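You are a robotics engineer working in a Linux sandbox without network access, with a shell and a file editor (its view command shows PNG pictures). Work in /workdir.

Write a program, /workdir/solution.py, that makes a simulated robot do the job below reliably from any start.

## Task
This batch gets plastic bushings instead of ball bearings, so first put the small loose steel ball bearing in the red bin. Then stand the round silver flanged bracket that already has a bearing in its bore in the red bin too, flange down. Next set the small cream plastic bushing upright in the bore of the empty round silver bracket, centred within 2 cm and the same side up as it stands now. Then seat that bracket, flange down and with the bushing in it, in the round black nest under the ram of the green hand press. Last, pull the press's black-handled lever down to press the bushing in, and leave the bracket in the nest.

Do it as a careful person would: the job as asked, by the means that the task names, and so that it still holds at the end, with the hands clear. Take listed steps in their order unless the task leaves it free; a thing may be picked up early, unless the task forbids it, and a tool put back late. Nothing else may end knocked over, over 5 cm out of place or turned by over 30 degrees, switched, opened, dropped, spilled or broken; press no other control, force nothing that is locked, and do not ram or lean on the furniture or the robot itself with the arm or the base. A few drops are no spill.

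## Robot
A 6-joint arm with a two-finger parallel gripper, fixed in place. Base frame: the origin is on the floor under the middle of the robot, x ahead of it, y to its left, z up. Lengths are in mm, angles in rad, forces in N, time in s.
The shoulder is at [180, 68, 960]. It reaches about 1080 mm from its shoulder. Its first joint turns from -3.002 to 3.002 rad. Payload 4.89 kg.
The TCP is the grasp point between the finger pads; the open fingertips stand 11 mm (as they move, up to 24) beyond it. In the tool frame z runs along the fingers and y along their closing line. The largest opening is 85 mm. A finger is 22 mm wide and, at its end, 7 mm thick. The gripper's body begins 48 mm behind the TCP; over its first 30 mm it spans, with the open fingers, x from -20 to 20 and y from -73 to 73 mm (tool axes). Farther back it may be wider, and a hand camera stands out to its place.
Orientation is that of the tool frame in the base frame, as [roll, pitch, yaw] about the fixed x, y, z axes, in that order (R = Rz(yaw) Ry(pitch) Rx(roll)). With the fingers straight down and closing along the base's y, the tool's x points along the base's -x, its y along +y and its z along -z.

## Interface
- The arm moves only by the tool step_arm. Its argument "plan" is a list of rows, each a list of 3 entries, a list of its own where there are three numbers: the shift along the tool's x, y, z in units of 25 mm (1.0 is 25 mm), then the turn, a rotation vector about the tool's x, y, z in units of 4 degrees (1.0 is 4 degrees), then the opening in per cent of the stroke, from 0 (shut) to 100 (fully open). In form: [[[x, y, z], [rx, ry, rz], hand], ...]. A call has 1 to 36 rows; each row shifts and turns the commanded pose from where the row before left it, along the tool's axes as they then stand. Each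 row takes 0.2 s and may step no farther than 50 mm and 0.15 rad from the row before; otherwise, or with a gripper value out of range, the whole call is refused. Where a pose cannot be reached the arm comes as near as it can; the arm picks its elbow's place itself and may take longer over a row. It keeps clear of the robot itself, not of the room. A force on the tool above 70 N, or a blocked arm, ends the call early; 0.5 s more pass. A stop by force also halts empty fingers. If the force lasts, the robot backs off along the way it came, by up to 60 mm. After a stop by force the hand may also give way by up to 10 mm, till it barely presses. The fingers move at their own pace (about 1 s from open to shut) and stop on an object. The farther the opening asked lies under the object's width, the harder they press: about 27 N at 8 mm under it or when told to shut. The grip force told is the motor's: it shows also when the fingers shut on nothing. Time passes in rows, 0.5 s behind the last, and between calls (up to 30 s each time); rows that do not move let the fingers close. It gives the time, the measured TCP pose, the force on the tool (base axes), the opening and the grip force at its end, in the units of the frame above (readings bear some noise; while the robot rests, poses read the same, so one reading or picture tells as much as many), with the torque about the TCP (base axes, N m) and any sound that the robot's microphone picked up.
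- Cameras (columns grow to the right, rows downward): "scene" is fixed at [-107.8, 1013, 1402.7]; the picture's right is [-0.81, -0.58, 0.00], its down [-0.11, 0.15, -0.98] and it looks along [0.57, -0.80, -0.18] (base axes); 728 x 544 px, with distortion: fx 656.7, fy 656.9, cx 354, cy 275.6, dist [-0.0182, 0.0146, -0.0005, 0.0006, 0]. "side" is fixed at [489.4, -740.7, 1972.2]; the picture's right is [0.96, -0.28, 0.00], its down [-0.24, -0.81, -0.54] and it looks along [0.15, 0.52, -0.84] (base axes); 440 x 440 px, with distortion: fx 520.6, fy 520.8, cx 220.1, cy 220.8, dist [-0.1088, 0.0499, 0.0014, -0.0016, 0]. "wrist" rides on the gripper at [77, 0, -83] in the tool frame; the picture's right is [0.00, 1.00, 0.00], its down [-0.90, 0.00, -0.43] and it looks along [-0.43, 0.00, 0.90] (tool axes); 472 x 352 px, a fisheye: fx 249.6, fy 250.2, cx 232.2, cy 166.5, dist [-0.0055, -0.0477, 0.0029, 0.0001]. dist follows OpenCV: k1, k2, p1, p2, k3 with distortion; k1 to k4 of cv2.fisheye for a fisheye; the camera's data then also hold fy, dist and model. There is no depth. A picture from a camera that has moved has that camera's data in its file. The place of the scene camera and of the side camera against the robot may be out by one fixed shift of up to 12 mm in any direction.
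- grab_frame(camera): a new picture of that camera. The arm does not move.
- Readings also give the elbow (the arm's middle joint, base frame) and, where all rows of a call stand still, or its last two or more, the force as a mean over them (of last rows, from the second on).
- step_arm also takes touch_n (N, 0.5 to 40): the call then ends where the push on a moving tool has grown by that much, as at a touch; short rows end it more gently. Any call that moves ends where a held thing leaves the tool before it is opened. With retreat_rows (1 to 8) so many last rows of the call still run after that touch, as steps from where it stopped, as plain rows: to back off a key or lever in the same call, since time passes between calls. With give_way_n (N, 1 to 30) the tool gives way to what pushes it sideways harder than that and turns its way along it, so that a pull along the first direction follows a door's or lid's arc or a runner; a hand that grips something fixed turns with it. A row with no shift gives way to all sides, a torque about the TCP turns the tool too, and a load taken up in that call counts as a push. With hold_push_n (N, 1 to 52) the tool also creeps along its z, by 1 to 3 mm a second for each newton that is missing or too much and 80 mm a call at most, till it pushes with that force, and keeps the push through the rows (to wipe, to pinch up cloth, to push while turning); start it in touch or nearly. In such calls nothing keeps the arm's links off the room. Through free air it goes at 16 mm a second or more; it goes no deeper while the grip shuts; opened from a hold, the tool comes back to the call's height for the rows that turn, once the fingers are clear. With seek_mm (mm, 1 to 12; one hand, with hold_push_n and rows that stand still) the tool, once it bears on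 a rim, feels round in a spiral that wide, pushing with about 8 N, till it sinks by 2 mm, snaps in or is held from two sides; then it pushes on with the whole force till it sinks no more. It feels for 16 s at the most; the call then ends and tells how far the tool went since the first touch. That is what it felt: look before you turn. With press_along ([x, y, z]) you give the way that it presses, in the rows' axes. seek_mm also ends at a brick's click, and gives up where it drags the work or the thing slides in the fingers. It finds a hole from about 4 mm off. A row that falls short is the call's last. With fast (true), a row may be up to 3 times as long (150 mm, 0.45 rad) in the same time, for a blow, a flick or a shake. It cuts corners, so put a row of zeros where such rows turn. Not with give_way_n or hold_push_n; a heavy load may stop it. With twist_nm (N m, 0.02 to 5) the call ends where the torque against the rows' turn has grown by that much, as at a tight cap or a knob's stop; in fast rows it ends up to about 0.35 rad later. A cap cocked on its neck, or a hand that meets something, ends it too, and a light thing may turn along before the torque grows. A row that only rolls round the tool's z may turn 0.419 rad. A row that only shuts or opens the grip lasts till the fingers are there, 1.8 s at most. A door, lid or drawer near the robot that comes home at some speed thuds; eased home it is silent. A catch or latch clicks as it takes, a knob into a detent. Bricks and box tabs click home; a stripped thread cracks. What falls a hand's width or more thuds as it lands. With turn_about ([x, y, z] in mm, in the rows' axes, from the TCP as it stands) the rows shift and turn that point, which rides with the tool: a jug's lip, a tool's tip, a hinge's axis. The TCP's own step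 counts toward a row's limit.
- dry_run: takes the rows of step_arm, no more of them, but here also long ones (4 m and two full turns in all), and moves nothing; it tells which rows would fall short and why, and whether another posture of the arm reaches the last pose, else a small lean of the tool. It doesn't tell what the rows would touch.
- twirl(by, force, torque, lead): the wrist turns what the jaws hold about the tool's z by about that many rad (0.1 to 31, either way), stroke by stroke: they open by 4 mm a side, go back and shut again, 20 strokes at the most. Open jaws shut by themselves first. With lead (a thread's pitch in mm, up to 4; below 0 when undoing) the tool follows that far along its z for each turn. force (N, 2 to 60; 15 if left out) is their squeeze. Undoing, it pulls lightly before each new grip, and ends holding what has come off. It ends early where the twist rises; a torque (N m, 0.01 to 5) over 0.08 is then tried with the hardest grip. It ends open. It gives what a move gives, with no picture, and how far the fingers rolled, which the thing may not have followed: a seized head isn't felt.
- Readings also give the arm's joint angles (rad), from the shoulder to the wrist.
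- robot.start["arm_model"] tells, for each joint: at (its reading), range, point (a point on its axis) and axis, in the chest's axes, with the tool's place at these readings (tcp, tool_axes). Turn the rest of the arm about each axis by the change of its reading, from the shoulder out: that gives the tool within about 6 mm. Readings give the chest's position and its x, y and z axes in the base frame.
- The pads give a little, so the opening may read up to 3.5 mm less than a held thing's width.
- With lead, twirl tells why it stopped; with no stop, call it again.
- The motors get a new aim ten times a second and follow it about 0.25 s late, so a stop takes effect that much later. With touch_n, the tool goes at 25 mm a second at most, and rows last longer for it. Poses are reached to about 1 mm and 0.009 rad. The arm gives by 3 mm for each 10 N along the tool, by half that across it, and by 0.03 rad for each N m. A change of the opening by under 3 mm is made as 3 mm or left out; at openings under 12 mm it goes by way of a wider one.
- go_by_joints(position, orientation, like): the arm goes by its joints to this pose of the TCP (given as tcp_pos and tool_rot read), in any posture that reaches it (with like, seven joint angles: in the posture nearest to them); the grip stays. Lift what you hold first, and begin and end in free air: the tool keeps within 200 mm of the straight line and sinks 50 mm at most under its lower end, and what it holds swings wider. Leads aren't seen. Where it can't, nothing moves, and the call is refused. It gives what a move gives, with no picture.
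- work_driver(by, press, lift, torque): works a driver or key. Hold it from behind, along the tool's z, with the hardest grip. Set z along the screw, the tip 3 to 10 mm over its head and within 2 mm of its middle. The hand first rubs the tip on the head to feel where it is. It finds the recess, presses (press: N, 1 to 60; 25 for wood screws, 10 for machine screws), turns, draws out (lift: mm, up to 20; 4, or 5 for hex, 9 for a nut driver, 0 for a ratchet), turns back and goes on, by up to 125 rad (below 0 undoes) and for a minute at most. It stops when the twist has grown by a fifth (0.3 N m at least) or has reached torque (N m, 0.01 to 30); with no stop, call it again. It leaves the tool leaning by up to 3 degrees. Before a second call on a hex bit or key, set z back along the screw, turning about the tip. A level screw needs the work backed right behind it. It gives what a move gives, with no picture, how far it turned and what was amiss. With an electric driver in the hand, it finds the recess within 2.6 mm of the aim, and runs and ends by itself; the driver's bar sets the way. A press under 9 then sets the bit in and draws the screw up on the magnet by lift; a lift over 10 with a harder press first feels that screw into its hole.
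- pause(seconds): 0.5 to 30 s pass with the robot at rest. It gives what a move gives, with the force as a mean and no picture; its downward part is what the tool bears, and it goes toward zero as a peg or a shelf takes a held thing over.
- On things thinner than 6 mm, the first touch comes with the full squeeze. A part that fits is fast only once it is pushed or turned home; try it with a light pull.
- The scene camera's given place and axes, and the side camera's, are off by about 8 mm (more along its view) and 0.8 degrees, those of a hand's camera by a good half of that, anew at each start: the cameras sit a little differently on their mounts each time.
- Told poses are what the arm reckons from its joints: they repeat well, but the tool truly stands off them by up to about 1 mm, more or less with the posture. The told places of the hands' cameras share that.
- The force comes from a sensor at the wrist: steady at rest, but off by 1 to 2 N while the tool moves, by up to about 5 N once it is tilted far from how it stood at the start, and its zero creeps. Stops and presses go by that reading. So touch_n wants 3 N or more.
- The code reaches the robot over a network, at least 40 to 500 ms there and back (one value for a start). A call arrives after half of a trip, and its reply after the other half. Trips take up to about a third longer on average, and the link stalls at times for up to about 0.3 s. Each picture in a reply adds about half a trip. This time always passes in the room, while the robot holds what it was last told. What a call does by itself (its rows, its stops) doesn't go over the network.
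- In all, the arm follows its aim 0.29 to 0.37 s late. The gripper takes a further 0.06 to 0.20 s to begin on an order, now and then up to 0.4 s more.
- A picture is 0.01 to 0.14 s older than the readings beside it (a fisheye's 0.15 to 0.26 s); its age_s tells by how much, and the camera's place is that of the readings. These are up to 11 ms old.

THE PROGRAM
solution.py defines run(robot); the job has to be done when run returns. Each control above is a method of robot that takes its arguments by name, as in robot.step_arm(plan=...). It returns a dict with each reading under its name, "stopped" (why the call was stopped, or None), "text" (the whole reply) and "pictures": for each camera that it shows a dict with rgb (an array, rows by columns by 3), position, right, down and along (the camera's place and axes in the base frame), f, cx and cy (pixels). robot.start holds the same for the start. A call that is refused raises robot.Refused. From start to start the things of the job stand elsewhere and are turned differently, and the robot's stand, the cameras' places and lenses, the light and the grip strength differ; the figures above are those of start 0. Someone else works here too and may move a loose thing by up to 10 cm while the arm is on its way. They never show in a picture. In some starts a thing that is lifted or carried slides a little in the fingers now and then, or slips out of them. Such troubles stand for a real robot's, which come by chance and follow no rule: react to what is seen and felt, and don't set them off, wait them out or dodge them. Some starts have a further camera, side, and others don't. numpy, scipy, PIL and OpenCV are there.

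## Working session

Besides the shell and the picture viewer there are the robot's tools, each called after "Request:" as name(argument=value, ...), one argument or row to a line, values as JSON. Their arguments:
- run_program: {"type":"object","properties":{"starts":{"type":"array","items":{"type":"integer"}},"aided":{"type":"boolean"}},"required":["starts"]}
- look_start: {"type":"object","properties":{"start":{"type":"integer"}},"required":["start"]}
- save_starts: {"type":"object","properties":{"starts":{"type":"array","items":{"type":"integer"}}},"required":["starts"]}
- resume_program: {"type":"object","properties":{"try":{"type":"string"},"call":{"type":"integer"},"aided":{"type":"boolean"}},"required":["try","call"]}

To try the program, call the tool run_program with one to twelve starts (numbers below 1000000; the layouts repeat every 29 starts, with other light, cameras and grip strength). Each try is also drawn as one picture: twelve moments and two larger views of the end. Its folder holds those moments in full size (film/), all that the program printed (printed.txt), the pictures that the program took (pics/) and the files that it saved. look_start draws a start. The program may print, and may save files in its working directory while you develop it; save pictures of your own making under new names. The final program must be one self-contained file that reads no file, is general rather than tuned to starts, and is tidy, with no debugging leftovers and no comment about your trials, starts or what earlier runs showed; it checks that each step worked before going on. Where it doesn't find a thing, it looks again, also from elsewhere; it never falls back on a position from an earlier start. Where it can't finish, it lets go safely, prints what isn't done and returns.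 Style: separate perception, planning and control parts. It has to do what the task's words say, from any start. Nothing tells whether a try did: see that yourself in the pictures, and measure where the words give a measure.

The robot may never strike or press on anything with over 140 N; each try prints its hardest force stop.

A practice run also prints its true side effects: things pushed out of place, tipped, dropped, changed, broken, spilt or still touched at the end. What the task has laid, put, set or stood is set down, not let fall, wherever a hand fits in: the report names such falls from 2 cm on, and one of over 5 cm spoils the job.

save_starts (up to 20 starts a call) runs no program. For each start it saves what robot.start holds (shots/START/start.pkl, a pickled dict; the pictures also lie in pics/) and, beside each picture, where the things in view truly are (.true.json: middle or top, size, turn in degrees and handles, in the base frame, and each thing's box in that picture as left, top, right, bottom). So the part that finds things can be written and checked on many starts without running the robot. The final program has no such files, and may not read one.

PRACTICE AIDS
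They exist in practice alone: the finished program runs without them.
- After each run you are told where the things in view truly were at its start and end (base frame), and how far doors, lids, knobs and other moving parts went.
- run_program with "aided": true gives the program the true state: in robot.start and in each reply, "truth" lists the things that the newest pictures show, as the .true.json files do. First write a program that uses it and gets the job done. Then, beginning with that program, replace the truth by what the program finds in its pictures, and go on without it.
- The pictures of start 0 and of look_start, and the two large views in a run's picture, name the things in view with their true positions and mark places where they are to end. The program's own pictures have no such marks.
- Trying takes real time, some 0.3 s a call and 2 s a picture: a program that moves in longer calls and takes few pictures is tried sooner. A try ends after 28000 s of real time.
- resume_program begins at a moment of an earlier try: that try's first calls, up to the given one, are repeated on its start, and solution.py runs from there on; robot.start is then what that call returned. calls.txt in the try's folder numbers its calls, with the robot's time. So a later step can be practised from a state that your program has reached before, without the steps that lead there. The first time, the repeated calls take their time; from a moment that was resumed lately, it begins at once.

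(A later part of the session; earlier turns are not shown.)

```bash
cd /workdir && cat src/b_perception.py
```

```text
# ======================================================================================
# Perception
# ======================================================================================

HAND_CAMERA = np.array([76.85, 0.0, -82.97])
HAND_CAMERA_AXES = np.array([[0.0, 1.0, 0.0], [-0.9027, 0.0, -0.4304], [-0.4304, 0.0, 0.9027]])
MOUNT_SCATTER = np.array([4.0, 4.0, 6.0, 0.35 * DEG, 0.35 * DEG, 0.35 * DEG])

# Stretches of the outline of one fully open finger as the hand camera sees it, in the tool's frame.
FINGER_OUTLINE = np.array([
    [[-9.7, 42.1, -24.0], [-9.7, 42.1, 4.0]],
    [[-6.0, 42.2, 9.5], [5.0, 42.1, 9.6]],
    [[7.4, 55.3, -3.9], [7.4, 55.4, -22.1]],
    [[12.2, 72.9, -44.6], [12.2, 71.1, -59.0]],
    [[11.3, 64.8, -35.4], [11.3, 68.2, -34.4]],
    [[16.8, 38.7, -56.7], [16.7, 32.9, -63.5]],
    [[9.8, 9.8, -48.7], [9.8, 16.1, -48.7]],
    [[9.7, 2.4, -50.1], [9.7, 7.9, -48.7]],
    [[12.4, 51.7, -29.0], [12.5, 54.5, -31.5]]])


@dataclass
class Shot:
    """A picture of the hand camera, with the tool's place and the opening when it was taken."""
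    picture: dict
    position: np.ndarray
    axes: np.ndarray
    opening: float


class Camera:
    """The hand's fisheye at one place. The mount is its shift and turn from the told place."""

    def __init__(self, picture, position, axes, mount):
        self.focal = np.array([picture["f"], picture["fy"]])
        self.centre = np.array([picture["cx"], picture["cy"]])
        self.distortion = np.array(picture["dist"], float)
        self.position = position + mount[:3] @ axes
        self.axes = Rotation.from_rotvec(mount[3:]).as_matrix().T @ axes

    def bend(self, angles):
        return angles * np.polyval([*self.distortion[::-1], 1.0], angles ** 2)

    def project(self, points):
        local = (points - self.position) @ self.axes.T
        angles = np.arctan2(np.linalg.norm(local[..., :2], axis=-1), local[..., 2])
        radii = self.bend(np.minimum(angles, 1.3))
        return self.centre + self.focal * unit(local[..., :2]) * radii[..., None]

    def places(self, pixels, height):
        """Where the rays through pixels meet a level; far away for those that do not."""
        offsets = (pixels - self.centre) / self.focal
        table = np.linspace(0, 1.3, 400)
        angles = np.interp(np.linalg.norm(offsets, axis=-1), self.bend(table), table)[..., None]
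        rays = np.concatenate([unit(offsets) * np.sin(angles), np.cos(angles)], -1) @ self.axes
        return self.position + rays * (height - self.position[2]) / np.minimum(rays[..., 2:], -1e-3)


class View(Camera):
    """A picture of the hand camera, with the parts of it that show the room."""

    def __init__(self, shot, mount, held_spheres=()):
        picture = shot.picture
        axes = np.array([picture["right"], picture["down"], picture["along"]], float)
        super().__init__(picture, np.array(picture["position"], float), axes, mount)
        logs = np.log(cv2.GaussianBlur(picture["rgb"].astype(np.float32), (0, 0), 0.7) + 12)
        red, green, blue = np.moveaxis(logs, 2, 0)
        self.light, self.red = logs.mean(2), np.ascontiguousarray(red)
        self.redness = red - np.maximum(2 * green - blue, blue)
        self.greenness = green - (red + blue) / 2
        self.yellowness = np.minimum(red, green) - blue

        rows, columns = np.indices(self.light.shape)
        reach = np.linalg.norm((np.dstack([columns, rows]) - self.centre) / self.focal, axis=2)
        self.clear = (reach < 0.93).astype(np.uint8)
        for *centre, radius in [*hand_spheres(shot.opening), *held_spheres]:
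            self.blot(self.clear, shot.position + shot.axes @ centre, radius + 1)

    def blot(self, mask, centre, radius):
        """Take what a sphere covers out of a mask."""
        if (centre - self.position) @ self.axes[2] > radius + 4:
            size = self.focal[0] * radius / np.linalg.norm(centre - self.position)
            pixel = np.round(self.project(centre)).astype(int)
            cv2.circle(mask, tuple(pixel.tolist()), int(size + 1), 0, -1)

    def sample(self, image, points):
        """The image's values at a grid of points, and where the view of them is clear."""
        pixels = self.project(points).astype(np.float32)
        values = cv2.remap(image, pixels, None, cv2.INTER_CUBIC, borderMode=cv2.BORDER_REPLICATE)
        return values, cv2.remap(self.clear, pixels, None, cv2.INTER_NEAREST) > 0

    def edges(self, grid, step):
        """The light on a grid of points, its edges, and where the view of it is clear.

        An edge is a complex number of twice its bearing, near 1 in size if it is over the grain.
        """
        edges, power = 0.0, 0.0
        for image in (self.red, 1.5 * self.greenness, self.light):
            values, clear = self.sample(image, grid)
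            slope_y, slope_x = np.gradient(values, step)
            slopes = slope_x + 1j * slope_y
            slopes /= 2.5 * np.median(np.abs(slopes[clear])) + 0.003 if clear.any() else 1.0
            edges, power = edges + slopes ** 2, power + np.abs(slopes) ** 2
        size = np.sqrt(power) + 1e-6
        return values, clear * edges / (size * (size + 1.7)), clear


def level_grid(middle, half_size, step):
    """Points on a level square; rows run along y and columns along x."""
    steps = np.arange(-int(half_size / step), int(half_size / step) + 1) * step
    return middle + np.dstack([*np.meshgrid(steps, steps), np.zeros((len(steps),) * 2)])


def fit_edges(sights, guess, scatter, reaches):
    """Adjust a model till its edges lie on those in pictures.

    Each sight is an image and a function that gives, for the model's numbers, pixels on its
    edges and pixels a little to the brighter side of them. Returns the numbers and the share of
    the edges that were met.
    """
    numbers = guess
    for reach in reaches:
        found = []
        for image, edges_of in sights:
            pixels, beside = edges_of(numbers)
            normals = unit(beside - pixels)
            steps = np.arange(-reach - 1, reach + 1.01, 0.25)
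            lines = (pixels[:, None] + steps[:, None] * normals[:, None]).astype(np.float32)
            profiles = cv2.remap(image, lines, None, cv2.INTER_CUBIC, borderValue=np.nan)
            rises = np.nan_to_num(profiles[:, 4:] - profiles[:, :-4])
            weights = np.maximum(rises - 0.7 * rises.max(1, keepdims=True), 1e-9)
            offsets = (weights * steps[2:-2]).sum(1) / weights.sum(1)
            strength = np.clip(rises.max(1) / 0.04, 0, 1) * (np.abs(offsets) < reach)
            found.append((edges_of, pixels + offsets[:, None] * normals, normals, strength))

        def misses(numbers, found=found):
            return np.concatenate([((edges_of(numbers)[0] - targets) * normals).sum(1)
                                   for edges_of, targets, normals, _ in found])

        strengths = np.concatenate([strength for *_, strength in found])
        numbers = least_squares(
            lambda numbers: np.append(strengths * misses(numbers) / 0.3,
                                      (numbers - guess) / scatter),
            numbers, x_scale=scatter, loss="soft_l1").x
    return numbers, np.mean(strengths * (np.abs(misses(numbers)) < 1.2))


def find_mount(shots):
    """How the hand camera truly sits, from the outline of the open fingers in its pictures."""
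    mean = np.mean([shot.picture["rgb"] for shot in shots], axis=(0, 3)).astype(np.float32)
    told = np.mean([(shot.picture["position"] - shot.position) @ shot.axes for shot in shots], 0)
    image = cv2.GaussianBlur(np.log(mean + 25), (0, 0), 0.8)
    points = np.linspace(FINGER_OUTLINE[:, 0], FINGER_OUTLINE[:, 1], 6, axis=1).reshape(-1, 3)
    onward = 0.3 * np.repeat(unit(FINGER_OUTLINE[:, 1] - FINGER_OUTLINE[:, 0]), 6, axis=0)
    mirror = np.array([1, -1, 1])
    points, onward = np.vstack([points, points * mirror]), np.vstack([onward, -onward * mirror])

    def outline(mount, shifts=0.0):
        camera = Camera(shots[0].picture, told, HAND_CAMERA_AXES, mount)
        pixels = camera.project(points - shifts)
        along = unit(camera.project(points + onward - shifts) - pixels)
        return pixels, pixels + along[..., ::-1] * [1, -1]

    def contrast(shifts):
        pixels, beside = outline(np.zeros(6), (shifts @ HAND_CAMERA_AXES)[:, None])
        dark, bright = (cv2.remap(image, (pixels + side * (beside - pixels)).astype(np.float32),
                                  None, cv2.INTER_LINEAR, borderMode=cv2.BORDER_REPLICATE)
                        for side in (-0.5, 0.5))
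        return np.clip(bright - dark, -0.06, 0.06).sum(1)

    across = np.arange(-14, 14.1, 0.7)
    shifts = np.array(list(product(across, across, np.arange(-21, 21.1, 1.5))))
    contrasts = np.concatenate([contrast(some) for some in np.array_split(shifts, 20)])
    shift = shifts[np.argmax(contrasts)]
    return fit_edges([(image, outline)], np.append(shift, np.zeros(3)), MOUNT_SCATTER,
                     (4, 2.5, 1.5, 1.5))


def likeness(image, clear, pattern, extent):
    """The correlation of an image's clear parts with a pattern, for every place of the pattern."""
    def spread(values, weights):
        return cv2.filter2D(values * clear, -1, weights * extent, borderType=cv2.BORDER_CONSTANT)

    count = spread(1.0, 1.0) + 1e-6
    mean, mean_pattern = spread(image, 1.0) / count, spread(1.0, pattern) / count
    both = spread(image, pattern) / count - mean * mean_pattern
    scatter = spread(image ** 2, 1.0) / count - mean ** 2
    scatter_pattern = spread(1.0, pattern ** 2) / count - mean_pattern ** 2
    seen = np.minimum(count / (0.5 * extent.sum()), 1)
    return seen * both / np.sqrt((np.abs(scatter) + 0.001) * (np.abs(scatter_pattern) + 0.02))


def find_press(view, middle, reach, step, yaws):
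    """The press's green base with the dark nest on it, at the bench's edge over the green floor.

    Returns the press's frame and how well the picture bears it out, up to 1.
    """
    grid = level_grid(middle * [1, 1, 0] + PRESS_BASE_Z * UP, reach + 300, step)
    green, clear = view.sample(view.greenness, grid)
    paint = green + view.sample(view.yellowness, grid)[0]
    green, paint = (np.clip(image, -0.2, 0.6).astype(float) for image in (green, paint))
    within = np.linalg.norm((grid - middle)[..., :2], axis=2) <= reach
    best, best_score = None, -np.inf
    for yaw in yaws:
        u, v, _ = np.moveaxis(level_grid(np.zeros(3), 360, step) @ turn_z(yaw), 2, 0)
        base = (u > -84) & (np.abs(v) < 82) & (np.hypot(u, v) > NEST_RADIUS + 2)
        around_base = (u > -110) & (u < 100) & (np.abs(v) < 125)
        along_edge = (u > -230) & (u < -60) & (np.abs(v) < 300)
        scores = (2 * likeness(paint, clear, 1.0 * base, 1.0 * around_base)
                  + likeness(green, clear, 1.0 * (u < -148), 1.0 * along_edge)) / 3
        scores *= within & (grid @ turn_z(yaw)[:, 0] > 200)      # the robot is before the bench
        if scores.max() > best_score:
            x, y, _ = grid[np.unravel_index(np.argmax(scores), scores.shape)]
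            best, best_score = Frame(x, y, yaw), scores.max()
    return best, best_score


def measure_press(views, press):
    """The press's frame, from the outline of the nest and the edge of the bench's front rail."""
    def nest_outline(view):
        outward = circle(48)
        facing = outward @ unit((view.position - press.origin) * [1, 1, 0])
        points = np.where(facing[:, None] > 0.2, (NEST_RADIUS - 1.3) * outward + PRESS_BASE_Z * UP,
                          NEST_RADIUS * outward + NEST_Z * UP)
        return lambda numbers: [view.project(Frame(*numbers[:3]).origin + points + aside * outward)
                                for aside in (0, 0.3)]

    def rail_edge(view):
        """The front rail's foot against the green floor, as if it lay at the bench's height."""
        depth = RAIL_FOOT[0]
        eye = press.to_local(view.position)
        depth += (eye[0] - depth) * (BENCH_Z - RAIL_FOOT[1]) / (eye[2] - RAIL_FOOT[1])
        points = np.array([(depth, v, BENCH_Z) for v in np.linspace(-300, 650, 61)])
        return lambda numbers: [
            view.project(Frame(*numbers[:3]).to_base(points + [numbers[3] - aside, 0, 0]))
            for aside in (0, 0.3)]

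    sights = [(views[0].greenness, rail_edge(views[0]))]
    sights += [(view.greenness, nest_outline(view)) for view in views]
    numbers, met = fit_edges(sights, np.array([press.x, press.y, press.yaw, 0.0]),
                             np.array([10, 10, 3 * DEG, 6]), (12, 7, 4, 2.5, 1.5))
    return Frame(*numbers[:3]), met


class BinOutline:
    """The outline of the red patch over the bench in one picture, as rays that graze the bin."""

    HEIGHTS = [*np.linspace(BENCH_Z, BIN_RIM_Z - 6, 5), BIN_RIM_Z - 5, BIN_RIM_Z]
    HALF_SIZES = np.array([BIN_BODY] * 5 + [BIN_OUTER] * 2)[:, None]

    def __init__(self, view, scene, tolerance):
        self.hits, self.tolerance = None, tolerance
        places = view.places(np.dstack(np.indices(view.light.shape)[::-1]), BENCH_Z + 40)
        steep = unit(view.position - places)[..., 2] > 0.4
        clear = view.clear.copy()
        for kind, foot in scene.parts.items():      # shiny parts beside the bin mirror its red
            if not in_bin(scene, foot):
                view.blot(clear, foot + kind.height / 2 * UP, kind.radius + 4)
        region = over_bench(scene.press, places, (0, 130)) & steep & (clear > 0)
        red = region & (view.redness > 0.45)
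        if red.sum() < 600 or view.position[2] < BIN_RIM_Z + 40:
            return
        mask = region & (view.redness > 0.45 * np.median(view.redness[red]))
        mask = cv2.morphologyEx(mask.astype(np.uint8), cv2.MORPH_OPEN, np.ones((3, 3)))
        lines = cv2.findContours(mask, cv2.RETR_EXTERNAL, cv2.CHAIN_APPROX_NONE)[0]
        largest = max(map(cv2.contourArea, lines), default=0)
        pixels = [line[:, 0] for line in lines if cv2.contourArea(line) > max(largest / 8, 300)]
        pixels = np.vstack([np.zeros((0, 2), int), *pixels])
        inner = cv2.erode(region.astype(np.uint8), np.ones((7, 7)), borderValue=0)
        pixels = pixels[inner[pixels[:, 1], pixels[:, 0]] > 0]
        if len(pixels) >= 80:
            pixels = pixels[::1 + len(pixels) // 200]
            self.hits = np.array([view.places(pixels, height) for height in self.HEIGHTS])
            self.middle = np.median(places[red], axis=0)

    def misses(self, frame):
        """How far each ray passes outside the bin, were it to stand there."""
        beyond = np.abs(frame.to_local(self.hits)[..., :2]) - self.HALF_SIZES
        return (np.linalg.norm(np.maximum(beyond, 0), axis=2) + np.minimum(beyond.max(2), 0)).min(0)

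    def contradicts(self, frame):
        return self.hits is not None and np.mean(self.misses(frame) > 7) > self.tolerance

    def confirms(self, frame):
        return (self.hits is not None and not self.contradicts(frame)
                and np.mean(np.abs(self.misses(frame)) < 5) > 0.5)
< truncated lines 287-323 >
...on a level: its light, its edges by direction, and where it is clear."""
        if height not in self.layers:
            self.layers[height] = self.view.edges(self.grid + height * UP, self.step)
        return self.layers[height]

    def ring(self, radius, width, side=0):
        """Weights on a ring, on its near (1) or far (-1) side or all round, and their bearings."""
        offsets = level_grid(np.zeros(3), radius + 3 * width + self.step, self.step)
        angles = np.arctan2(offsets[..., 1], offsets[..., 0])
        weights = np.exp(-0.5 * ((np.linalg.norm(offsets, axis=2) - radius) / width) ** 2)
        weights *= np.clip(1 + 3 * side * np.cos(angles - self.toward), 0, 2)
        return weights / weights.sum(), angles

    @staticmethod
    def spread(image, weights):
        return cv2.filter2D(image.astype(np.float32), -1, weights.astype(np.float32))

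    def edge(self, radius, height, side=0):
        """Near 1 where a circular edge lies around the place, near 0 elsewhere."""
        _, edges, clear = self.layer(height)
        weights, angles = self.ring(radius, max(0.5, 0.7 * self.step), side)
        fit = (self.spread(edges.real, weights * np.cos(2 * angles))
               + self.spread(edges.imag, weights * np.sin(2 * angles)))
        return fit / np.maximum(self.spread(clear, weights), 0.6)

    def tone(self, radius, height, width=1.5):
        """The mean light on a ring around the place."""
        light, _, clear = self.layer(height)
        weights, _ = self.ring(radius, width)
        return (self.spread((light - light.mean()) * clear, weights)
                / np.maximum(self.spread(clear, weights), 0.02) + light.mean())

    def peak(self, scores, at):
        """The place of a peak, finer than the grid."""
        near = tuple(slice(index - 2, index + 3) for index in at)
        weights = np.maximum(scores[near] - 0.9 * scores[at], 0)
        return np.tensordot(weights, self.grid[near], 2) / weights.sum()


def find_tape(view, press):
    """The stack of cream tape rolls to the right of the press, if it shows."""
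    marks = RoundMarks(view, press.to_base([40, -240, BENCH_Z]), 170)
    top = TAPE_TOP_Z - BENCH_Z
    scores = (marks.edge(TAPE_HOLE, top) + marks.edge(TAPE_RADIUS, top, -1)
              + marks.edge(TAPE_RADIUS, 0, 1)) / 3
    scores *= press.to_local(marks.grid)[..., 1] < -120
    x, y, _ = marks.grid[np.unravel_index(np.argmax(scores), scores.shape)]
    return Frame(x, y, 0.0) if scores.max() > 0.3 else None


@dataclass
class Sighting:
    """A part in a picture, and how much it looks like each kind of its size."""
    foot: np.ndarray
    score: float
    evidence: dict

    def kind(self, expected=()):
        return max(self.evidence, key=lambda kind: self.evidence[kind] + 1.3 * (kind in expected))


def find_parts(view, middle, reach, least):
    """The parts that stand upright near a place and at its height, the surest first."""
    marks = RoundMarks(view, middle, reach)
    edge, tone = marks.edge, marks.tone
    flange = (2 * edge(24, 4) + edge(23.7, 0, 1)) / 3
    bore = (2 * edge(11, BOSS_HEIGHT) + edge(14.3, BOSS_HEIGHT)) / 3
    inner_race = (edge(3.6, LOADED.height) + edge(6.2, LOADED.height)) / 2
    outer_race = (edge(8.6, LOADED.height) + edge(10.7, LOADED.height, -1)) / 2
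    bracket = 0.6 * flange + 0.4 * np.maximum(bore, (inner_race + outer_race) / 2)
    bracket *= flange > least
    core = tone(0, LOADED.height, 1.2)
    dark_core = np.minimum(tone(19, 4) - core, 1.3)
    bright_race = np.minimum(tone(4.8, LOADED.height, 0.6) - tone(7.4, LOADED.height, 0.6), 0.4)
    loaded = 2.7 * dark_core + 2 * bright_race - 3 * edge(11, BOSS_HEIGHT) - 0.15
    fitted = 4 * (core - tone(9.7, LOADED.height, 0.6) - 0.29)

    dark_seal = (tone(4.7, 8, 0.6) + tone(9.7, 8, 0.6)) / 2 - tone(7.4, 8, 0.6)
    paleness = tone(8, 3, 0.8) - tone(13, 3, 0.8)
    bearing = (sum(edge(radius, 8) for radius in (3.3, 6.2, 8.6, 10.8)) + edge(10.5, 0, 1)) / 5
    bearing *= np.clip(0.45 + 3 * dark_seal + 1.5 * np.maximum(-paleness, 0), 0, 1)
    bushing = (edge(10, 0, 1) + edge(10.6, 4, 1) + edge(10.5, 2) + edge(7, 16, -1)) / 4
    bushing *= np.clip(4 * paleness - 0.45 - 5 * np.maximum(dark_seal, 0), 0, 1)

    def evidence_at(at):
        if bracket[at] < scores[at]:
            return {BEARING: 4 * bearing[at], BUSHING: 4 * bushing[at]}
        return {EMPTY: 0.0, LOADED: loaded[at], FITTED: fitted[at]}

    # What lies in a bracket's bore looks like a loose part, so plain brackets go first.
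    plain = bracket > 0.38
    scores = np.where(plain, bracket, np.max([bracket, bearing, bushing], axis=0))
    ranks = scores + plain
    peaks = (scores > least) & (ranks == cv2.dilate(ranks, np.ones((5, 5))))
    peaks &= np.linalg.norm(marks.grid - middle, axis=2) <= reach
    found = []
    for at in sorted(zip(*np.nonzero(peaks)), key=lambda at: -ranks[at]):
        foot = marks.peak(bracket if plain[at] else scores, at)
        new = Sighting(foot, float(scores[at]), evidence_at(at))
        if all(np.linalg.norm(foot - other.foot) > 0.8 * (other.kind().radius + new.kind().radius)
               for other in found):
            found.append(new)
    return found


@dataclass
class Lie:
    """How a part rests on a level: the middle of its foot, and the way its top points."""
    foot: np.ndarray
    axis: np.ndarray
    level: float
    score: float

    @property
    def lean(self):
        return np.arccos(min(self.axis[2], 1.0))

    @property
    def place(self):
        """The spot on the level under its middle."""
        return np.append((self.foot + 8 * self.axis)[:2], self.level)


class RestingPoses:
    """The ways in which a part can come to rest, to be compared with pictures."""

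    def __init__(self, kind):
        flanged = kind.discs[:2] == BRACKET
        leans = (15, 28, 42, 56, 100, 112, 125, 140, 160) if flanged else (45, 90)
        self.least_score, self.sure_score = (0.56, 0.72) if flanged else (0.68, 0.88)
        turns = [(0, 0), (0, 180)] + [
            (bearing, lean) for lean in leans for bearing in
            np.linspace(0, 360, int(24.5 * np.sin(lean * DEG) ** 0.7), endpoint=False)]
        axes = Rotation.from_euler("ZY", turns, degrees=True).as_matrix()
        rims = np.array([[circle(32) * radius + height * UP for height in ends]
                         for radius, *ends in kind.discs])
        rims = np.einsum("aij,depj->adepi", axes, rims)
        self.axes, self.feet = axes[:, :, 2], -rims[..., 2].min((1, 2, 3))[:, None] * UP
        self.rims = rims + self.feet[:, None, None, None]
        self.step, self.level = max(kind.radius / 24, 0.6), 0.6 * kind.radius
        self.half = int(1.9 * kind.radius / self.step)

    def drawing(self, rims, axis, eye):
        """The patch that a part covers on the level through its middle, and its edges there."""
        flat = eye + (rims - eye) * (self.level - eye[2]) / (rims[..., 2:] - eye[2])
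        pixels = np.round((flat[..., :2] / self.step + self.half) * 16).astype(np.int32)
        facing = int(axis @ (eye - rims[0].mean((0, 1))) > 0)
        faces, edges = np.zeros((2 * self.half + 1,) * 2, np.float32), 0.0
        for ends in pixels[::2 * facing - 1]:
            cv2.fillConvexPoly(faces, cv2.convexHull(ends.reshape(-1, 2)), 1.0, shift=4)
            cv2.fillConvexPoly(faces, cv2.convexHull(ends[facing]), 2.0, shift=4)
        patch, faces = (cv2.GaussianBlur(image, (0, 0), 0.8) for image in (np.sign(faces), faces))
        for image, weight in ((patch, 0.7), (faces, 0.3)):
            slope_y, slope_x = np.gradient(image)
            slopes = slope_x + 1j * slope_y
            size = np.abs(slopes)
            edges += weight * slopes ** 2 / np.maximum(size, size ** 2 / 0.35 + 1e-6)
        girth = self.half * np.pi
        return patch, edges / (np.abs(edges).sum() / girth + 1e-6) ** 0.75 / girth

    def scores(self, view, middle, reach):
        """Places near a given one, and for each pose how well the picture shows it there."""
        def planes(edges):
            return np.dstack([edges.real, edges.imag]).astype(np.float32)

        grid = level_grid(middle + self.level * UP, reach + self.half * self.step, self.step)
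        light, edges, clear = view.edges(grid, self.step)
        pallor = light - 4 * np.maximum(view.sample(view.greenness, grid)[0], -0.1)
        edges, scores = planes(edges), []
        for rims, axis in zip(self.rims, self.axes):
            patch, outline = self.drawing(rims, axis, view.position - middle)
            scores.append(cv2.matchTemplate(edges, planes(outline), cv2.TM_CCORR)
                          + 0.5 * cv2.matchTemplate(pallor, patch, cv2.TM_CCOEFF_NORMED))
        inner = np.s_[self.half:-self.half, self.half:-self.half]
        return grid[inner] - self.level * UP, np.array(scores) * clear[inner]

    def best(self, views, middle, reach, blocks):
        """The pose near a place, and clear of other things, that most looks like all the views."""
        grids, scores = zip(*(self.scores(view, middle, reach) for view in views))
        scores = np.mean(scores, axis=0)
        scores[0] += 0.07      # upright is the likeliest
        scores *= room_around(grids[0] + self.level * UP, blocks) > -1
        pose, *at = np.unravel_index(np.argmax(scores), scores.shape)
        return Lie(grids[0][tuple(at)] + self.feet[pose], self.axes[pose], middle[2], scores.max())


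class Eyes:
    """Keeps the scene up to date from the pictures of the hand camera."""

    FAINT_SCORE = 0.215      # worth a closer look, if seen from afar
    FAIR_SCORE = 0.27        # enough for a part that is expected there
    SURE_SCORE = 0.40        # enough to name a part that is not expected there

    def __init__(self, scene):
        self.scene, self.mount = scene, np.zeros(6)
        self.open_shots, self.press_shots = [], []
        self.bin_seen_from, self.bin_in_sight = np.inf, False
        self.stray_red = None      # a red patch that the known place of the bin does not explain
        self.false_alarms, self.scores = 0, {}

    def keep(self, shot):
        """Pictures that show the fingers fully open tell how the camera sits."""
        if shot.opening > STROKE - 1.5:
            self.open_shots.append(shot)
        return shot

    def view(self, shot, held_spheres=()):
        return View(shot, self.mount, held_spheres)

    def measure_station(self):
        """Measure the camera's mount, and with it the press and the tape beside it."""
        mount, met = find_mount(self.open_shots)
        if met < 0.5:
            raise Trouble("the fingers do not show well in the hand camera")
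        self.mount = mount
        views = [View(shot, mount) for shot in self.press_shots]
        press, met = measure_press(views, self.scene.press)
        if met < 0.45:
            raise Trouble("the nest does not show well")
        self.scene.press = press
        self.scene.tape = next(filter(None, (find_tape(view, press) for view in views[::-1])), None)

    def watch_bin(self, view):
        """Follow the bin, and take the parts in it along when it has been moved."""
        scene, known = self.scene, self.scene.bin
        outline = BinOutline(view, scene, min(0.1 + 0.15 * self.false_alarms, 0.45))
        doubted, confirmed = self.stray_red is not None, bool(known and outline.confirms(known))
        frame = outline.fit(known if confirmed and not doubted else None)
        self.bin_in_sight = confirmed or bool(frame)
        if not frame:
            if outline.hits is not None and (not known or outline.contradicts(known)):
                self.stray_red = outline.middle
            return
        self.stray_red, self.false_alarms = None, self.false_alarms + (doubted and confirmed)
        distance = np.linalg.norm(view.position - frame.origin - BIN_RIM_Z * UP)
        if confirmed and not doubted and distance > self.bin_seen_from:
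            return
        if known:
            frame.yaw = known.yaw + wrap(2 * (frame.yaw - known.yaw)) / 2
            for kind, foot in scene.parts.items():
                if in_bin(scene, foot):
                    scene.parts[kind] = frame.to_base(known.to_local(foot))
        scene.bin, self.bin_seen_from = frame, distance

    def sightings(self, view, place, reach, least=FAIR_SCORE):
        """The parts in plain sight near a place, whatever they stand on, the surest first."""
        scene, found = self.scene, []
        blocks = obstacles(scene, without=scene.parts)
        for level in np.unique(resting_height(scene, level_grid(place, reach, reach / 8))):
            middle = place * [1, 1, 0] + level * UP
            for sighting in find_parts(view, middle, reach, least):
                sight = np.linspace(sighting.foot + 5 * UP, view.position, 40)
                if (abs(resting_height(scene, sighting.foot) - level) < 1
                        and over_bench(scene.press, sighting.foot, (4, 20))
                        and room_around(sight, blocks).min() > 0):
                    found.append(sighting)
        return sorted(found, key=lambda sighting: -sighting.score)

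    def identify(self, view, place, expected=()):
        """Note the part that stands in the middle of a close view."""
        parts = self.scene.parts
        for sighting in self.sightings(view, place, 20)[:1]:
            kind = sighting.kind(expected)
            least = self.scores[kind] if kind in parts else self.SURE_SCORE
            if kind in expected or sighting.score > least:
                parts[kind], self.scores[kind] = sighting.foot, sighting.score

    def measure(self, view, kind):
        """The place of a part that should stand about where it was last seen."""
        for sighting in self.sightings(view, self.scene.parts[kind], 12):
            if kind in sighting.evidence:
                return sighting.foot
        raise Trouble(f"the {kind.label} is not where it was")

    def lie(self, views, kind, place, reach):
        """How a part lies near a place, judged square by square from the middle out, or None."""
        scene, poses, best = self.scene, RestingPoses(kind), None
        blocks = obstacles(scene, without=(kind.fallen,))
        squares = level_grid(place * [1, 1, 0], reach, 48).reshape(-1, 3)
        for square in sorted(squares, key=lambda square: np.linalg.norm((square - place)[:2])):
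            for level in np.unique(resting_height(scene, level_grid(square, 24, 12))):
                lie = poses.best(views, square + level * UP, 25, blocks)
                if kind is LOADED and level == BIN_FLOOR_Z:      # it mirrors the red around it
                    lie.score += 0.17
                if (lie.score > (best.score if best else poses.least_score)
                        and resting_height(scene, lie.place) >= level
                        and over_bench(scene.press, lie.place, (4, 20))):
                    best = lie
            if best and best.score > poses.sure_score:
                break
        return best
```

```bash
cd /workdir && cat src/a_geometry.py && cat src/z_dev.py && cat pm.py t_miss.py lg.py
```

```text
"""Change a hand press station over from ball bearings to plastic bushings.

The loose bearing and the loaded bracket go in the red bin, the bushing goes in the empty
bracket, that bracket goes in the press's nest, and the lever is pulled.

The file has four parts: shapes, perception, planning and control. Lengths are in mm and angles
in rad, in the robot's base frame. The press's own frame has its origin on the floor under the
nest, its first axis pointing into the bench and its second axis to the left.
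"""
from contextlib import suppress
from dataclasses import dataclass, field, replace
from itertools import product

import cv2
import numpy as np
from scipy.optimize import least_squares
from scipy.spatial.transform import Rotation


class Trouble(Exception):
    """A step cannot go on as planned."""
    attempts_used = 1


class NotFound(Trouble):
    """A thing has been looked for everywhere."""
    attempts_used = 4


class OutOfReach(Trouble):
    """The arm has no free way to a place."""


class Blocked(Trouble):
    """The arm was stopped on its way."""


class Undone(Trouble):
    """What the step before has done no longer holds."""


# ======================================================================================
# Shapes
# ======================================================================================

DEG = np.pi / 180
UP = np.array([0.0, 0.0, 1.0])

STROKE = 85.0

BENCH_Z = 750.0
BENCH_DEPTH = (-90.0, 280.0)
BENCH_LENGTH = (-480.0, 915.0)
RAIL_FOOT = (-90.0, 630.0)     # depth and height of the lower edge of the bench's front rail
PRESS_BASE_Z = 785.0
NEST_Z, NEST_RADIUS, NEST_RIM = 800.0, 48.0, 5.0
LEVER_PIVOT = np.array([30.0, -55.0, 1100.0])
LEVER_LEAN, LEVER_TRAVEL = 10 * DEG, 100 * DEG
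HANDLE_REACH = 236.0
BIN_OUTER, BIN_BODY, BIN_INNER = np.array([[106.0, 76.0], [100.0, 70.0], [95.0, 65.0]])
BIN_FLOOR_Z, BIN_RIM_Z = 754.0, 825.0
TAPE_RADIUS, TAPE_HOLE, TAPE_TOP_Z = 52.0, 38.0, 846.0
BOSS_HEIGHT = 16.0

# Fixed things in the press's frame: spans along its three axes, and the corner radius.
PRESS_BLOCKS = [
    ((-80, 160), (-80, 80), (BENCH_Z, PRESS_BASE_Z), 5),      # base
    ((-70, -54), (-70, -54), (PRESS_BASE_Z, 795), 8),         # bolt
    ((-70, -54), (54, 70), (PRESS_BASE_Z, 795), 8),           # bolt
    ((-48, 48), (-48, 48), (PRESS_BASE_Z, NEST_Z), 48),       # nest
    ((78, 134), (-28, 28), (PRESS_BASE_Z, 842), 28),          # collar
    ((87, 125), (-19, 19), (842, 1216), 19),                  # column
    ((-11, 11), (-11, 11), (855, 1196), 11),                  # ram
    ((-32, 152), (-34, 34), (1050, 1152), 5),                 # head
    ((8, 52), (-70, -30), (1078, 1122), 0),                   # lever hub
]
LEVER_BLOCKS = [
    ((22, 58), (-62, -48), (1100, 1210), 0),
    ((40, 76), (-62, -48), (1210, 1300), 0),
    ((50, 98), (-70, -40), (1300, 1406), 0),
]
SHELF_BLOCKS = [
    ((115, 900), (-460, 765), (1248, 1288), 0),               # board
    ((115, 900), (700, 765), (1198, 1250), 0),                # side beam
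    ((115, 900), (-460, -395), (1198, 1250), 0),              # side beam
    ((180, 900), (-450, 740), (1288, 1490), 0),               # instruments
    ((156, 210), (660, 715), (BENCH_Z, 1250), 0),             # leg
    ((156, 210), (-410, -355), (BENCH_Z, 1250), 0),           # leg
    ((345, 900), (-900, 1400), (BENCH_Z, 800), 0),            # goods on the conveyor
]


@dataclass(frozen=True)
class Kind:
    """A kind of loose part, and how the fingers take it."""
    label: str
    discs: tuple         # its shape from the foot up: the radius, bottom and top of each disc
    widths: tuple        # the range of openings that mean it is held
    opening: float       # opening of the fingers around it
    tip_height: float    # height of the fingertips over its foot
    upright: bool = True

    @property
    def radius(self):
        return self.discs[0][0]

    @property
    def height(self):
        return self.discs[-1][2]

    @property
    def fallen(self):
        """The same part while it is not known to be upright; then it is taken by its rim."""
        width = 2 * self.radius
        return replace(self, widths=(width - 5, width + 2), opening=width + 14, upright=False)

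    def bulk(self):
        """The radii and heights of posts that take up its room."""
        if not self.upright:
            return [(self.radius + 4, 2 * self.radius)]
        return [(self.radius, 8.0), (min(self.radius, 16.0), self.height)]


BRACKET = (24.0, 0.0, 4.0), (14.7, 4.0, BOSS_HEIGHT)
BEARING = Kind("ball bearing", ((11.0, 0.0, 8.0),), (18.5, 24.0), 34.0, 2.0)
LOADED = Kind("loaded bracket", (*BRACKET, (11.0, 16.0, 22.0)), (25.5, 33.5), 42.0, 5.3)
BUSHING = Kind("bushing", ((10.0, 0.0, 6.0), (8.2, 6.0, 16.0)), (16.0, 22.0), 32.0, 8.0)
EMPTY = Kind("empty bracket", (*BRACKET, (11.0, 16.0, 16.0)), (25.5, 33.5), 42.0, 6.0)
FITTED = Kind("bracket with the bushing", (*BRACKET, (8.2, 16.0, 20.0)), (25.5, 33.5), 42.0, 5.5)
KINDS = (BEARING, LOADED, BUSHING, EMPTY)


def unit(vectors):
    return vectors / np.maximum(np.linalg.norm(vectors, axis=-1, keepdims=True), 1e-9)


def limited(vector, length):
    return unit(vector) * min(np.linalg.norm(vector), length)


def wrap(angle):
    return (angle + np.pi) % (2 * np.pi) - np.pi


def circle(count):
    """Points around the level unit circle."""
    angles = np.arange(count) * 2 * np.pi / count
    return np.column_stack([np.cos(angles), np.sin(angles), np.zeros(count)])


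def turn_z(angle):
    return Rotation.from_rotvec(angle * UP).as_matrix()


@dataclass
class Frame:
    """A place and a turn on the floor plan; heights are those of the base frame."""
    x: float
    y: float
    yaw: float

    @property
    def origin(self):
        return np.array([self.x, self.y, 0.0])

    def to_base(self, points):
        return np.asarray(points, float) @ turn_z(self.yaw).T + self.origin

    def to_local(self, points):
        return (np.asarray(points, float) - self.origin) @ turn_z(self.yaw)

    def is_near(self, other):
        turn = abs(wrap(other.yaw - self.yaw))
        return np.linalg.norm(other.origin - self.origin) < 100 and turn < 20 * DEG


@dataclass
class Scene:
    """What is known of the work place. Parts are kept as the middle of their foot."""
    press: Frame = None
    bin: Frame = None
    tape: Frame = None
    parts: dict = field(default_factory=dict)


def over_bench(press, points, margins=(0, 0)):
    """Whether points lie over the bench, with its depth widened at the front and the back."""
    u, v, _ = np.moveaxis(press.to_local(points), -1, 0)
    return ((u > BENCH_DEPTH[0] - margins[0]) & (u < BENCH_DEPTH[1] + margins[1])
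            & (v > BENCH_LENGTH[0]) & (v < BENCH_LENGTH[1]))


def in_bin(scene, points):
    if not scene.bin:
        return np.zeros(np.shape(points)[:-1], bool)
    return (np.abs(scene.bin.to_local(points)[..., :2]) < BIN_INNER).all(-1)


def resting_height(scene, points):
    """The height of what a part would stand on at these places."""
    u, v, _ = np.moveaxis(scene.press.to_local(points), -1, 0)
    (front, back), (_, side), *_ = PRESS_BLOCKS[0]
    on_base = (u > front) & (u < back) & (np.abs(v) < side)
    off_nest = np.hypot(u, v)
    return np.select([off_nest < 13, off_nest < NEST_RADIUS, on_base, in_bin(scene, points)],
                     [NEST_Z, NEST_Z + NEST_RIM, PRESS_BASE_Z, BIN_FLOOR_Z], BENCH_Z)


def fingertip_reach(opening):
    """How far the fingertips stand beyond the TCP; the fingers swing on parallel links."""
    return np.sqrt(57.15 ** 2 - (opening / 2 - 5.7) ** 2) - 33.25


def hand_spheres(opening):
    """Spheres [x, y, z, radius] that fill the hand, in the tool's frame."""
    gap, tip = opening / 2, fingertip_reach(opening)
    side = [(x, gap + 3.5, tip - back, 3.5)
            for x in (-8, -2.7, 2.7, 8) for back in (3.2, 8, 14, 20, 27, 34)]
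    side += [(0, gap + 6.5, tip - back, 7) for back in (14, 22, 31)]
    knuckle = np.linspace((gap + 7.5, tip - 47), (12.7, -82), 4)
    side += [(x, y, z, 8) for x in (-12, 0, 12) for y, z in knuckle]
    link = np.linspace((gap + 26, tip - 50), (55 + 0.11 * opening, -66 - 0.3 * opening), 6)
    side += [(x, y, z, 7.5) for x in (-7, 7) for y, z in [*link, (gap + 17, tip - 48)]]
    side += [(0, 16, -63, 16), (0, 28, -82, 16), (-45, 8, -97, 12), (-45, 8, -116, 12),
             (83, 5, -102, 20), (25, 10, -108, 12), (10, 25, -108, 12), (-10, 25, -108, 12)]
    middle = [(55, 0, -120, 12)] + [(0, 0, z, 40) for z in (-125, -150, -175, -200)]
    return np.vstack([side, np.array(side) * [1, -1, 1, 1], middle])


def placed_blocks(frame, blocks):
    """Upright blocks as rows of [middle, half sizes, corner radius, yaw]."""
    rows = []
    for *spans, corner in blocks:
        spans = np.array(spans, float)
        rows.append([*frame.to_base(spans.mean(1)), *np.ptp(spans, axis=1) / 2, corner, frame.yaw])
    return rows


def post(place, radius, bottom, top):
    return [place[0], place[1], (bottom + top) / 2, radius, radius, (top - bottom) / 2, radius, 0]


def obstacles(scene, without=(), lever=True):
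    """Everything that stands on or over the bench, but for the parts named."""
    rows = placed_blocks(scene.press, PRESS_BLOCKS + SHELF_BLOCKS + LEVER_BLOCKS * lever)
    if scene.bin:
        (long, wide), (inner_long, inner_wide) = BIN_OUTER, BIN_INNER
        height = (BENCH_Z, BIN_RIM_Z)
        rows += placed_blocks(scene.bin, [
            ((-long, long), (inner_wide, wide), height, 0),
            ((-long, long), (-wide, -inner_wide), height, 0),
            ((inner_long, long), (-wide, wide), height, 0),
            ((-long, -inner_long), (-wide, wide), height, 0)])
    if scene.tape:
        rows.append(post(scene.tape.origin, TAPE_RADIUS + 3, BENCH_Z, TAPE_TOP_Z))
    for kind, foot in scene.parts.items():
        if kind not in without:
            rows += [post(foot, radius, foot[2], foot[2] + top) for radius, top in kind.bulk()]
    return np.array(rows)


def bin_leeway(scene):
    """The room that the bin could take up, were it pushed aside."""
    long, wide = BIN_OUTER + 100
    return placed_blocks(scene.bin, [((-long, long), (-wide, wide), (BENCH_Z, BIN_RIM_Z), 100)])


def distance_to_blocks(centres, radii, blocks, horizon=60.0):
    """The least gap between each set of spheres and the blocks, counted up to a horizon."""
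    gaps = np.full(centres.shape[:2], horizon)
    for x, y, z, half_x, half_y, half_z, corner, yaw in blocks:
        over = np.abs(centres[..., 2] - z) - half_z
        near = over - radii < gaps
        cos, sin = np.cos(yaw), np.sin(yaw)
        dx, dy, over = centres[..., 0][near] - x, centres[..., 1][near] - y, over[near]
        along = np.abs(cos * dx + sin * dy) - half_x + corner
        across = np.abs(cos * dy - sin * dx) - half_y + corner
        beside = (np.hypot(np.maximum(along, 0), np.maximum(across, 0))
                  + np.minimum(np.maximum(along, across), 0) - corner)
        gap = (np.hypot(np.maximum(beside, 0), np.maximum(over, 0))
               + np.minimum(np.maximum(beside, over), 0))
        gaps[near] = np.minimum(gaps[near], gap - np.broadcast_to(radii, near.shape)[near])
    return gaps.min(1)


def room_around(points, blocks, horizon=60.0):
    """The gap between each point and the nearest block, counted up to a horizon."""
    gaps = distance_to_blocks(points.reshape(-1, 1, 3), np.zeros(1), blocks, horizon)
    return gaps.reshape(points.shape[:-1])
import pickle, sys
NAMES=dict(zip((*KINDS,FITTED),('ball bearing','loaded bearing bracket','drive coupling','bearing bracket','bearing bracket')))
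TRUTH={}; LOG=[]; NPIC=[0]; JOB=[]; NOTES=[]
def say(*a): NOTES.append(' '.join(map(str,(len(LOG),*a))))
def note(r):
    seen=set()
    for t in r.get('truth',[]):
        n=t['name']+('_top' if 'top' in t else '')
        if n in seen or ('moves' in t and 'ball' in n): n+='_2'
        seen.add(n); TRUTH[n]=t
def stack():
    f=sys._getframe(2); out=[]
    while f and f.f_code.co_name!='run':
        if f.f_code.co_name[0]!='<': out.append(f.f_code.co_name)
        f=f.f_back
    return '/'.join(out[::-1])
class Spy:
    def __init__(s,r): s.r=r; s.start=r.start; s.Refused=r.Refused; note(r.start); pickle.dump(r.start,open('start.pkl','wb'))
    def step_arm(s,**k):
        r=s.r.step_arm(**k); note(r); LOG.append(({**{a:b for a,b in r.items() if a not in('text','pictures')},'where':stack()},len(k['plan']),k.get('touch_n')))
        if r['stopped'] and 'as much as' not in r['stopped']: say('STOP',stack(),r['stopped'][:60],r['tcp_pos'])
        return r
    def grab_frame(s,**k):
        r=s.r.grab_frame(**k); note(r); j=JOB[0]; a=j.arm
        pickle.dump(dict(pic=r['pictures']['wrist'],position=a.position,axes=a.axes,width=a.width,tag=stack(),truth=dict(TRUTH),call=len(LOG),held=j.load_spheres(),used=j.eyes.mount,
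             now=[t['name'] for t in r.get('truth',[])]),open('p%02d.pkl'%NPIC[0],'wb')); NPIC[0]+=1
        return r
NAMES.update({k.fallen:v for k,v in NAMES.items()})
def miss(kind,foot):
    t=TRUTH.get(NAMES[kind]); return None if not t else np.round(foot[:2]-t['centre'][:2],1).tolist()+([('TILT',t['tilt'])] if t['tilt']>3 else [])
def hook(cls,name,after):
    f=getattr(cls,name)
    def g(s,*a,**k):
        r=f(s,*a,**k); after(s,r,*a); return r
    g.__code__=g.__code__.replace(co_name='<hook>'); setattr(cls,name,g)
hook(Worker,'__init__',lambda s,r,*a:JOB.append(s))
hook(Eyes,'sightings',lambda s,r,v,p,reach,*a:say('p%d'%(NPIC[0]-1),'sight',reach,[(x.kind().label[:3],round(x.score,2),miss(x.kind(),x.foot),np.round(list(x.evidence.values()),1).tolist()[-2:] if reach<30 else '') for x in r]))
hook(Worker,'feel_down',lambda s,r,*a:say('touch',s.hold.kind.label,round(r,1)))
hook(Worker,'take',lambda s,r,k,g:say('took',k.label,s.arm.width,'tilt',round(g[4]/DEG)))
def _lie(s,r,views,kind,place,reach):
    t=TRUTH.get(NAMES[kind],{}); say('p%d'%(NPIC[0]-1),'LIE',kind.label,len(views),reach,r and (round(r.lean/DEG),round(float(r.score),2),miss(kind,r.place)),'true',t.get('tilt'),t and s.scene.press.to_local(t['centre']).round(),t and bool(in_bin(s.scene,t['centre'])))
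hook(Eyes,'lie',_lie)
hook(Planner,'turning_grasp',lambda s,r,k,l:l.lean>0 and say('TURN',r[1] and (round(r[0][4]/DEG),round(r[1].tilt/DEG),round(r[1].lean/DEG))))
hook(Planner,'nudge',lambda s,r,k:say('NUDGE',k.label,(r[0][:3]+tool_axes(r[0])[:,2]*23.6-s.scene.parts[k]).round(),'tilt',round(r[0][4]/DEG),'shift',r[1].round()))
hook(Worker,'grip',lambda s,r,h:h.kind.upright or say('rim grip',s.arm.width))
def _st(s,r):
    n=TRUTH.get('line press nest_top')
    say('press',s.scene.press,n and (np.round(s.scene.press.origin[:2]-n['top'][:2],1),round(wrap(s.scene.press.yaw-(n['yaw']+90)*DEG)/DEG,2)),'mount',np.round(s.mount[:3],1),np.round(s.mount[3:]/DEG,2),'tape',s.scene.tape and s.scene.press.to_local(s.scene.tape.origin).round())
hook(Eyes,'measure_station',_st)
hook(Job,'recover',lambda s,r,t,c:say('TROUBLE',t))
hook(Job,'check_handle',lambda s,r:say('handle',s.arm.width,s.arm.reading['ft_force'],TRUTH.get('line press lever',{}).get('now')))
_run=run
def run(robot):
    try: _run(Spy(robot))
    finally: pickle.dump(LOG,open('log.pkl','wb')); open('notes.txt','w').write('\n'.join(NOTES)+'\n')
import sys,pickle,cv2,numpy as np
run=sys.argv[1]; ims=[]
for a in sys.argv[2:]:
    r,k=(a.split(':') if ':' in a else (run,a))
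    d=pickle.load(open(f'runs/{r}/p%02d.pkl'%int(k),'rb')); im=cv2.resize(d['pic']['rgb'],(472,352))[:,:,::-1].copy()
    cv2.putText(im,a+' '+d['tag'][-45:],(3,14),0,0.45,(0,255,255),1); ims.append(im)
while len(ims)%3: ims.append(ims[0]*0)
cv2.imwrite('v/a.png',np.vstack([np.hstack(ims[i:i+3]) for i in range(0,len(ims),3)]))
import pickle,sys,dev,cv2,numpy as np
from solution import *
run,name=sys.argv[1:3]; n=int(run.split('start')[1]); R,o=dev.frame(n%29); T=Frame(o[0],o[1],np.arctan2(R[1,0],R[0,0])); ims=[]
for k in map(int,sys.argv[3:]):
    d=pickle.load(open(f'runs/{run}/p%02d.pkl'%k,'rb')); v=View(Shot(d['pic'],d['position'],d['axes'],d['width']),d['used'])
    c=np.array(d['truth'][name]['centre']); foot=np.append(c[:2],750.); px=v.project(c); 
    if not (10<px[0]<462 and 10<px[1]<342): continue
    f=find_parts(v,foot,10,0.05)
    print(k,px.round(),round(np.linalg.norm(v.position-c)),'clear',v.clear[int(px[1]),int(px[0])],'sight',room_around(np.linspace(foot+5*UP,v.position,40),obstacles(Scene(press=T))).min().round(),[(x.kind().label,round(x.score,2),{a.label[:3]:round(float(b),2) for a,b in x.evidence.items()}) for x in f[:1]])
    im=cv2.getRectSubPix(d['pic']['rgb'],(70,70),tuple(px)); im=cv2.resize(dev.gam(im),(280,280),interpolation=cv2.INTER_CUBIC)[:,:,::-1].copy(); cv2.putText(im,str(k),(3,14),0,0.5,(0,255,255),1); ims.append(im)
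while len(ims)%5: ims.append(ims[0]*0)
cv2.imwrite('v/a.png',np.vstack([np.hstack(ims[i:i+5]) for i in range(0,len(ims),5)]))
import pickle,sys,numpy as np
from scipy.spatial.transform import Rotation as Rot
np.set_printoptions(suppress=True,precision=1,linewidth=170)
def show(run,name,a,b):
    L=pickle.load(open(f'runs/{run}/log.pkl','rb'))
    for k,(r,n,t) in list(enumerate(L))[a:b]:
        T=[x for x in r.get('truth',[]) if x['name']==name and 'moves' not in x]
        s=''
        if T: s=str(T[0]['centre'])+' tilt %s'%T[0]['tilt']+' inhand '+str(Rot.from_euler('xyz',r['tool_rot']).as_matrix().T@(np.array(T[0]['centre'])-r['tcp_pos']))
        print(k,r['t'],n,t,r['tcp_pos'],r['gripper_width'],r['ft_force'],s,(r['stopped'] or '')[:45])
if __name__=='__main__': show(sys.argv[1],sys.argv[2],int(sys.argv[3]),int(sys.argv[4]))
```

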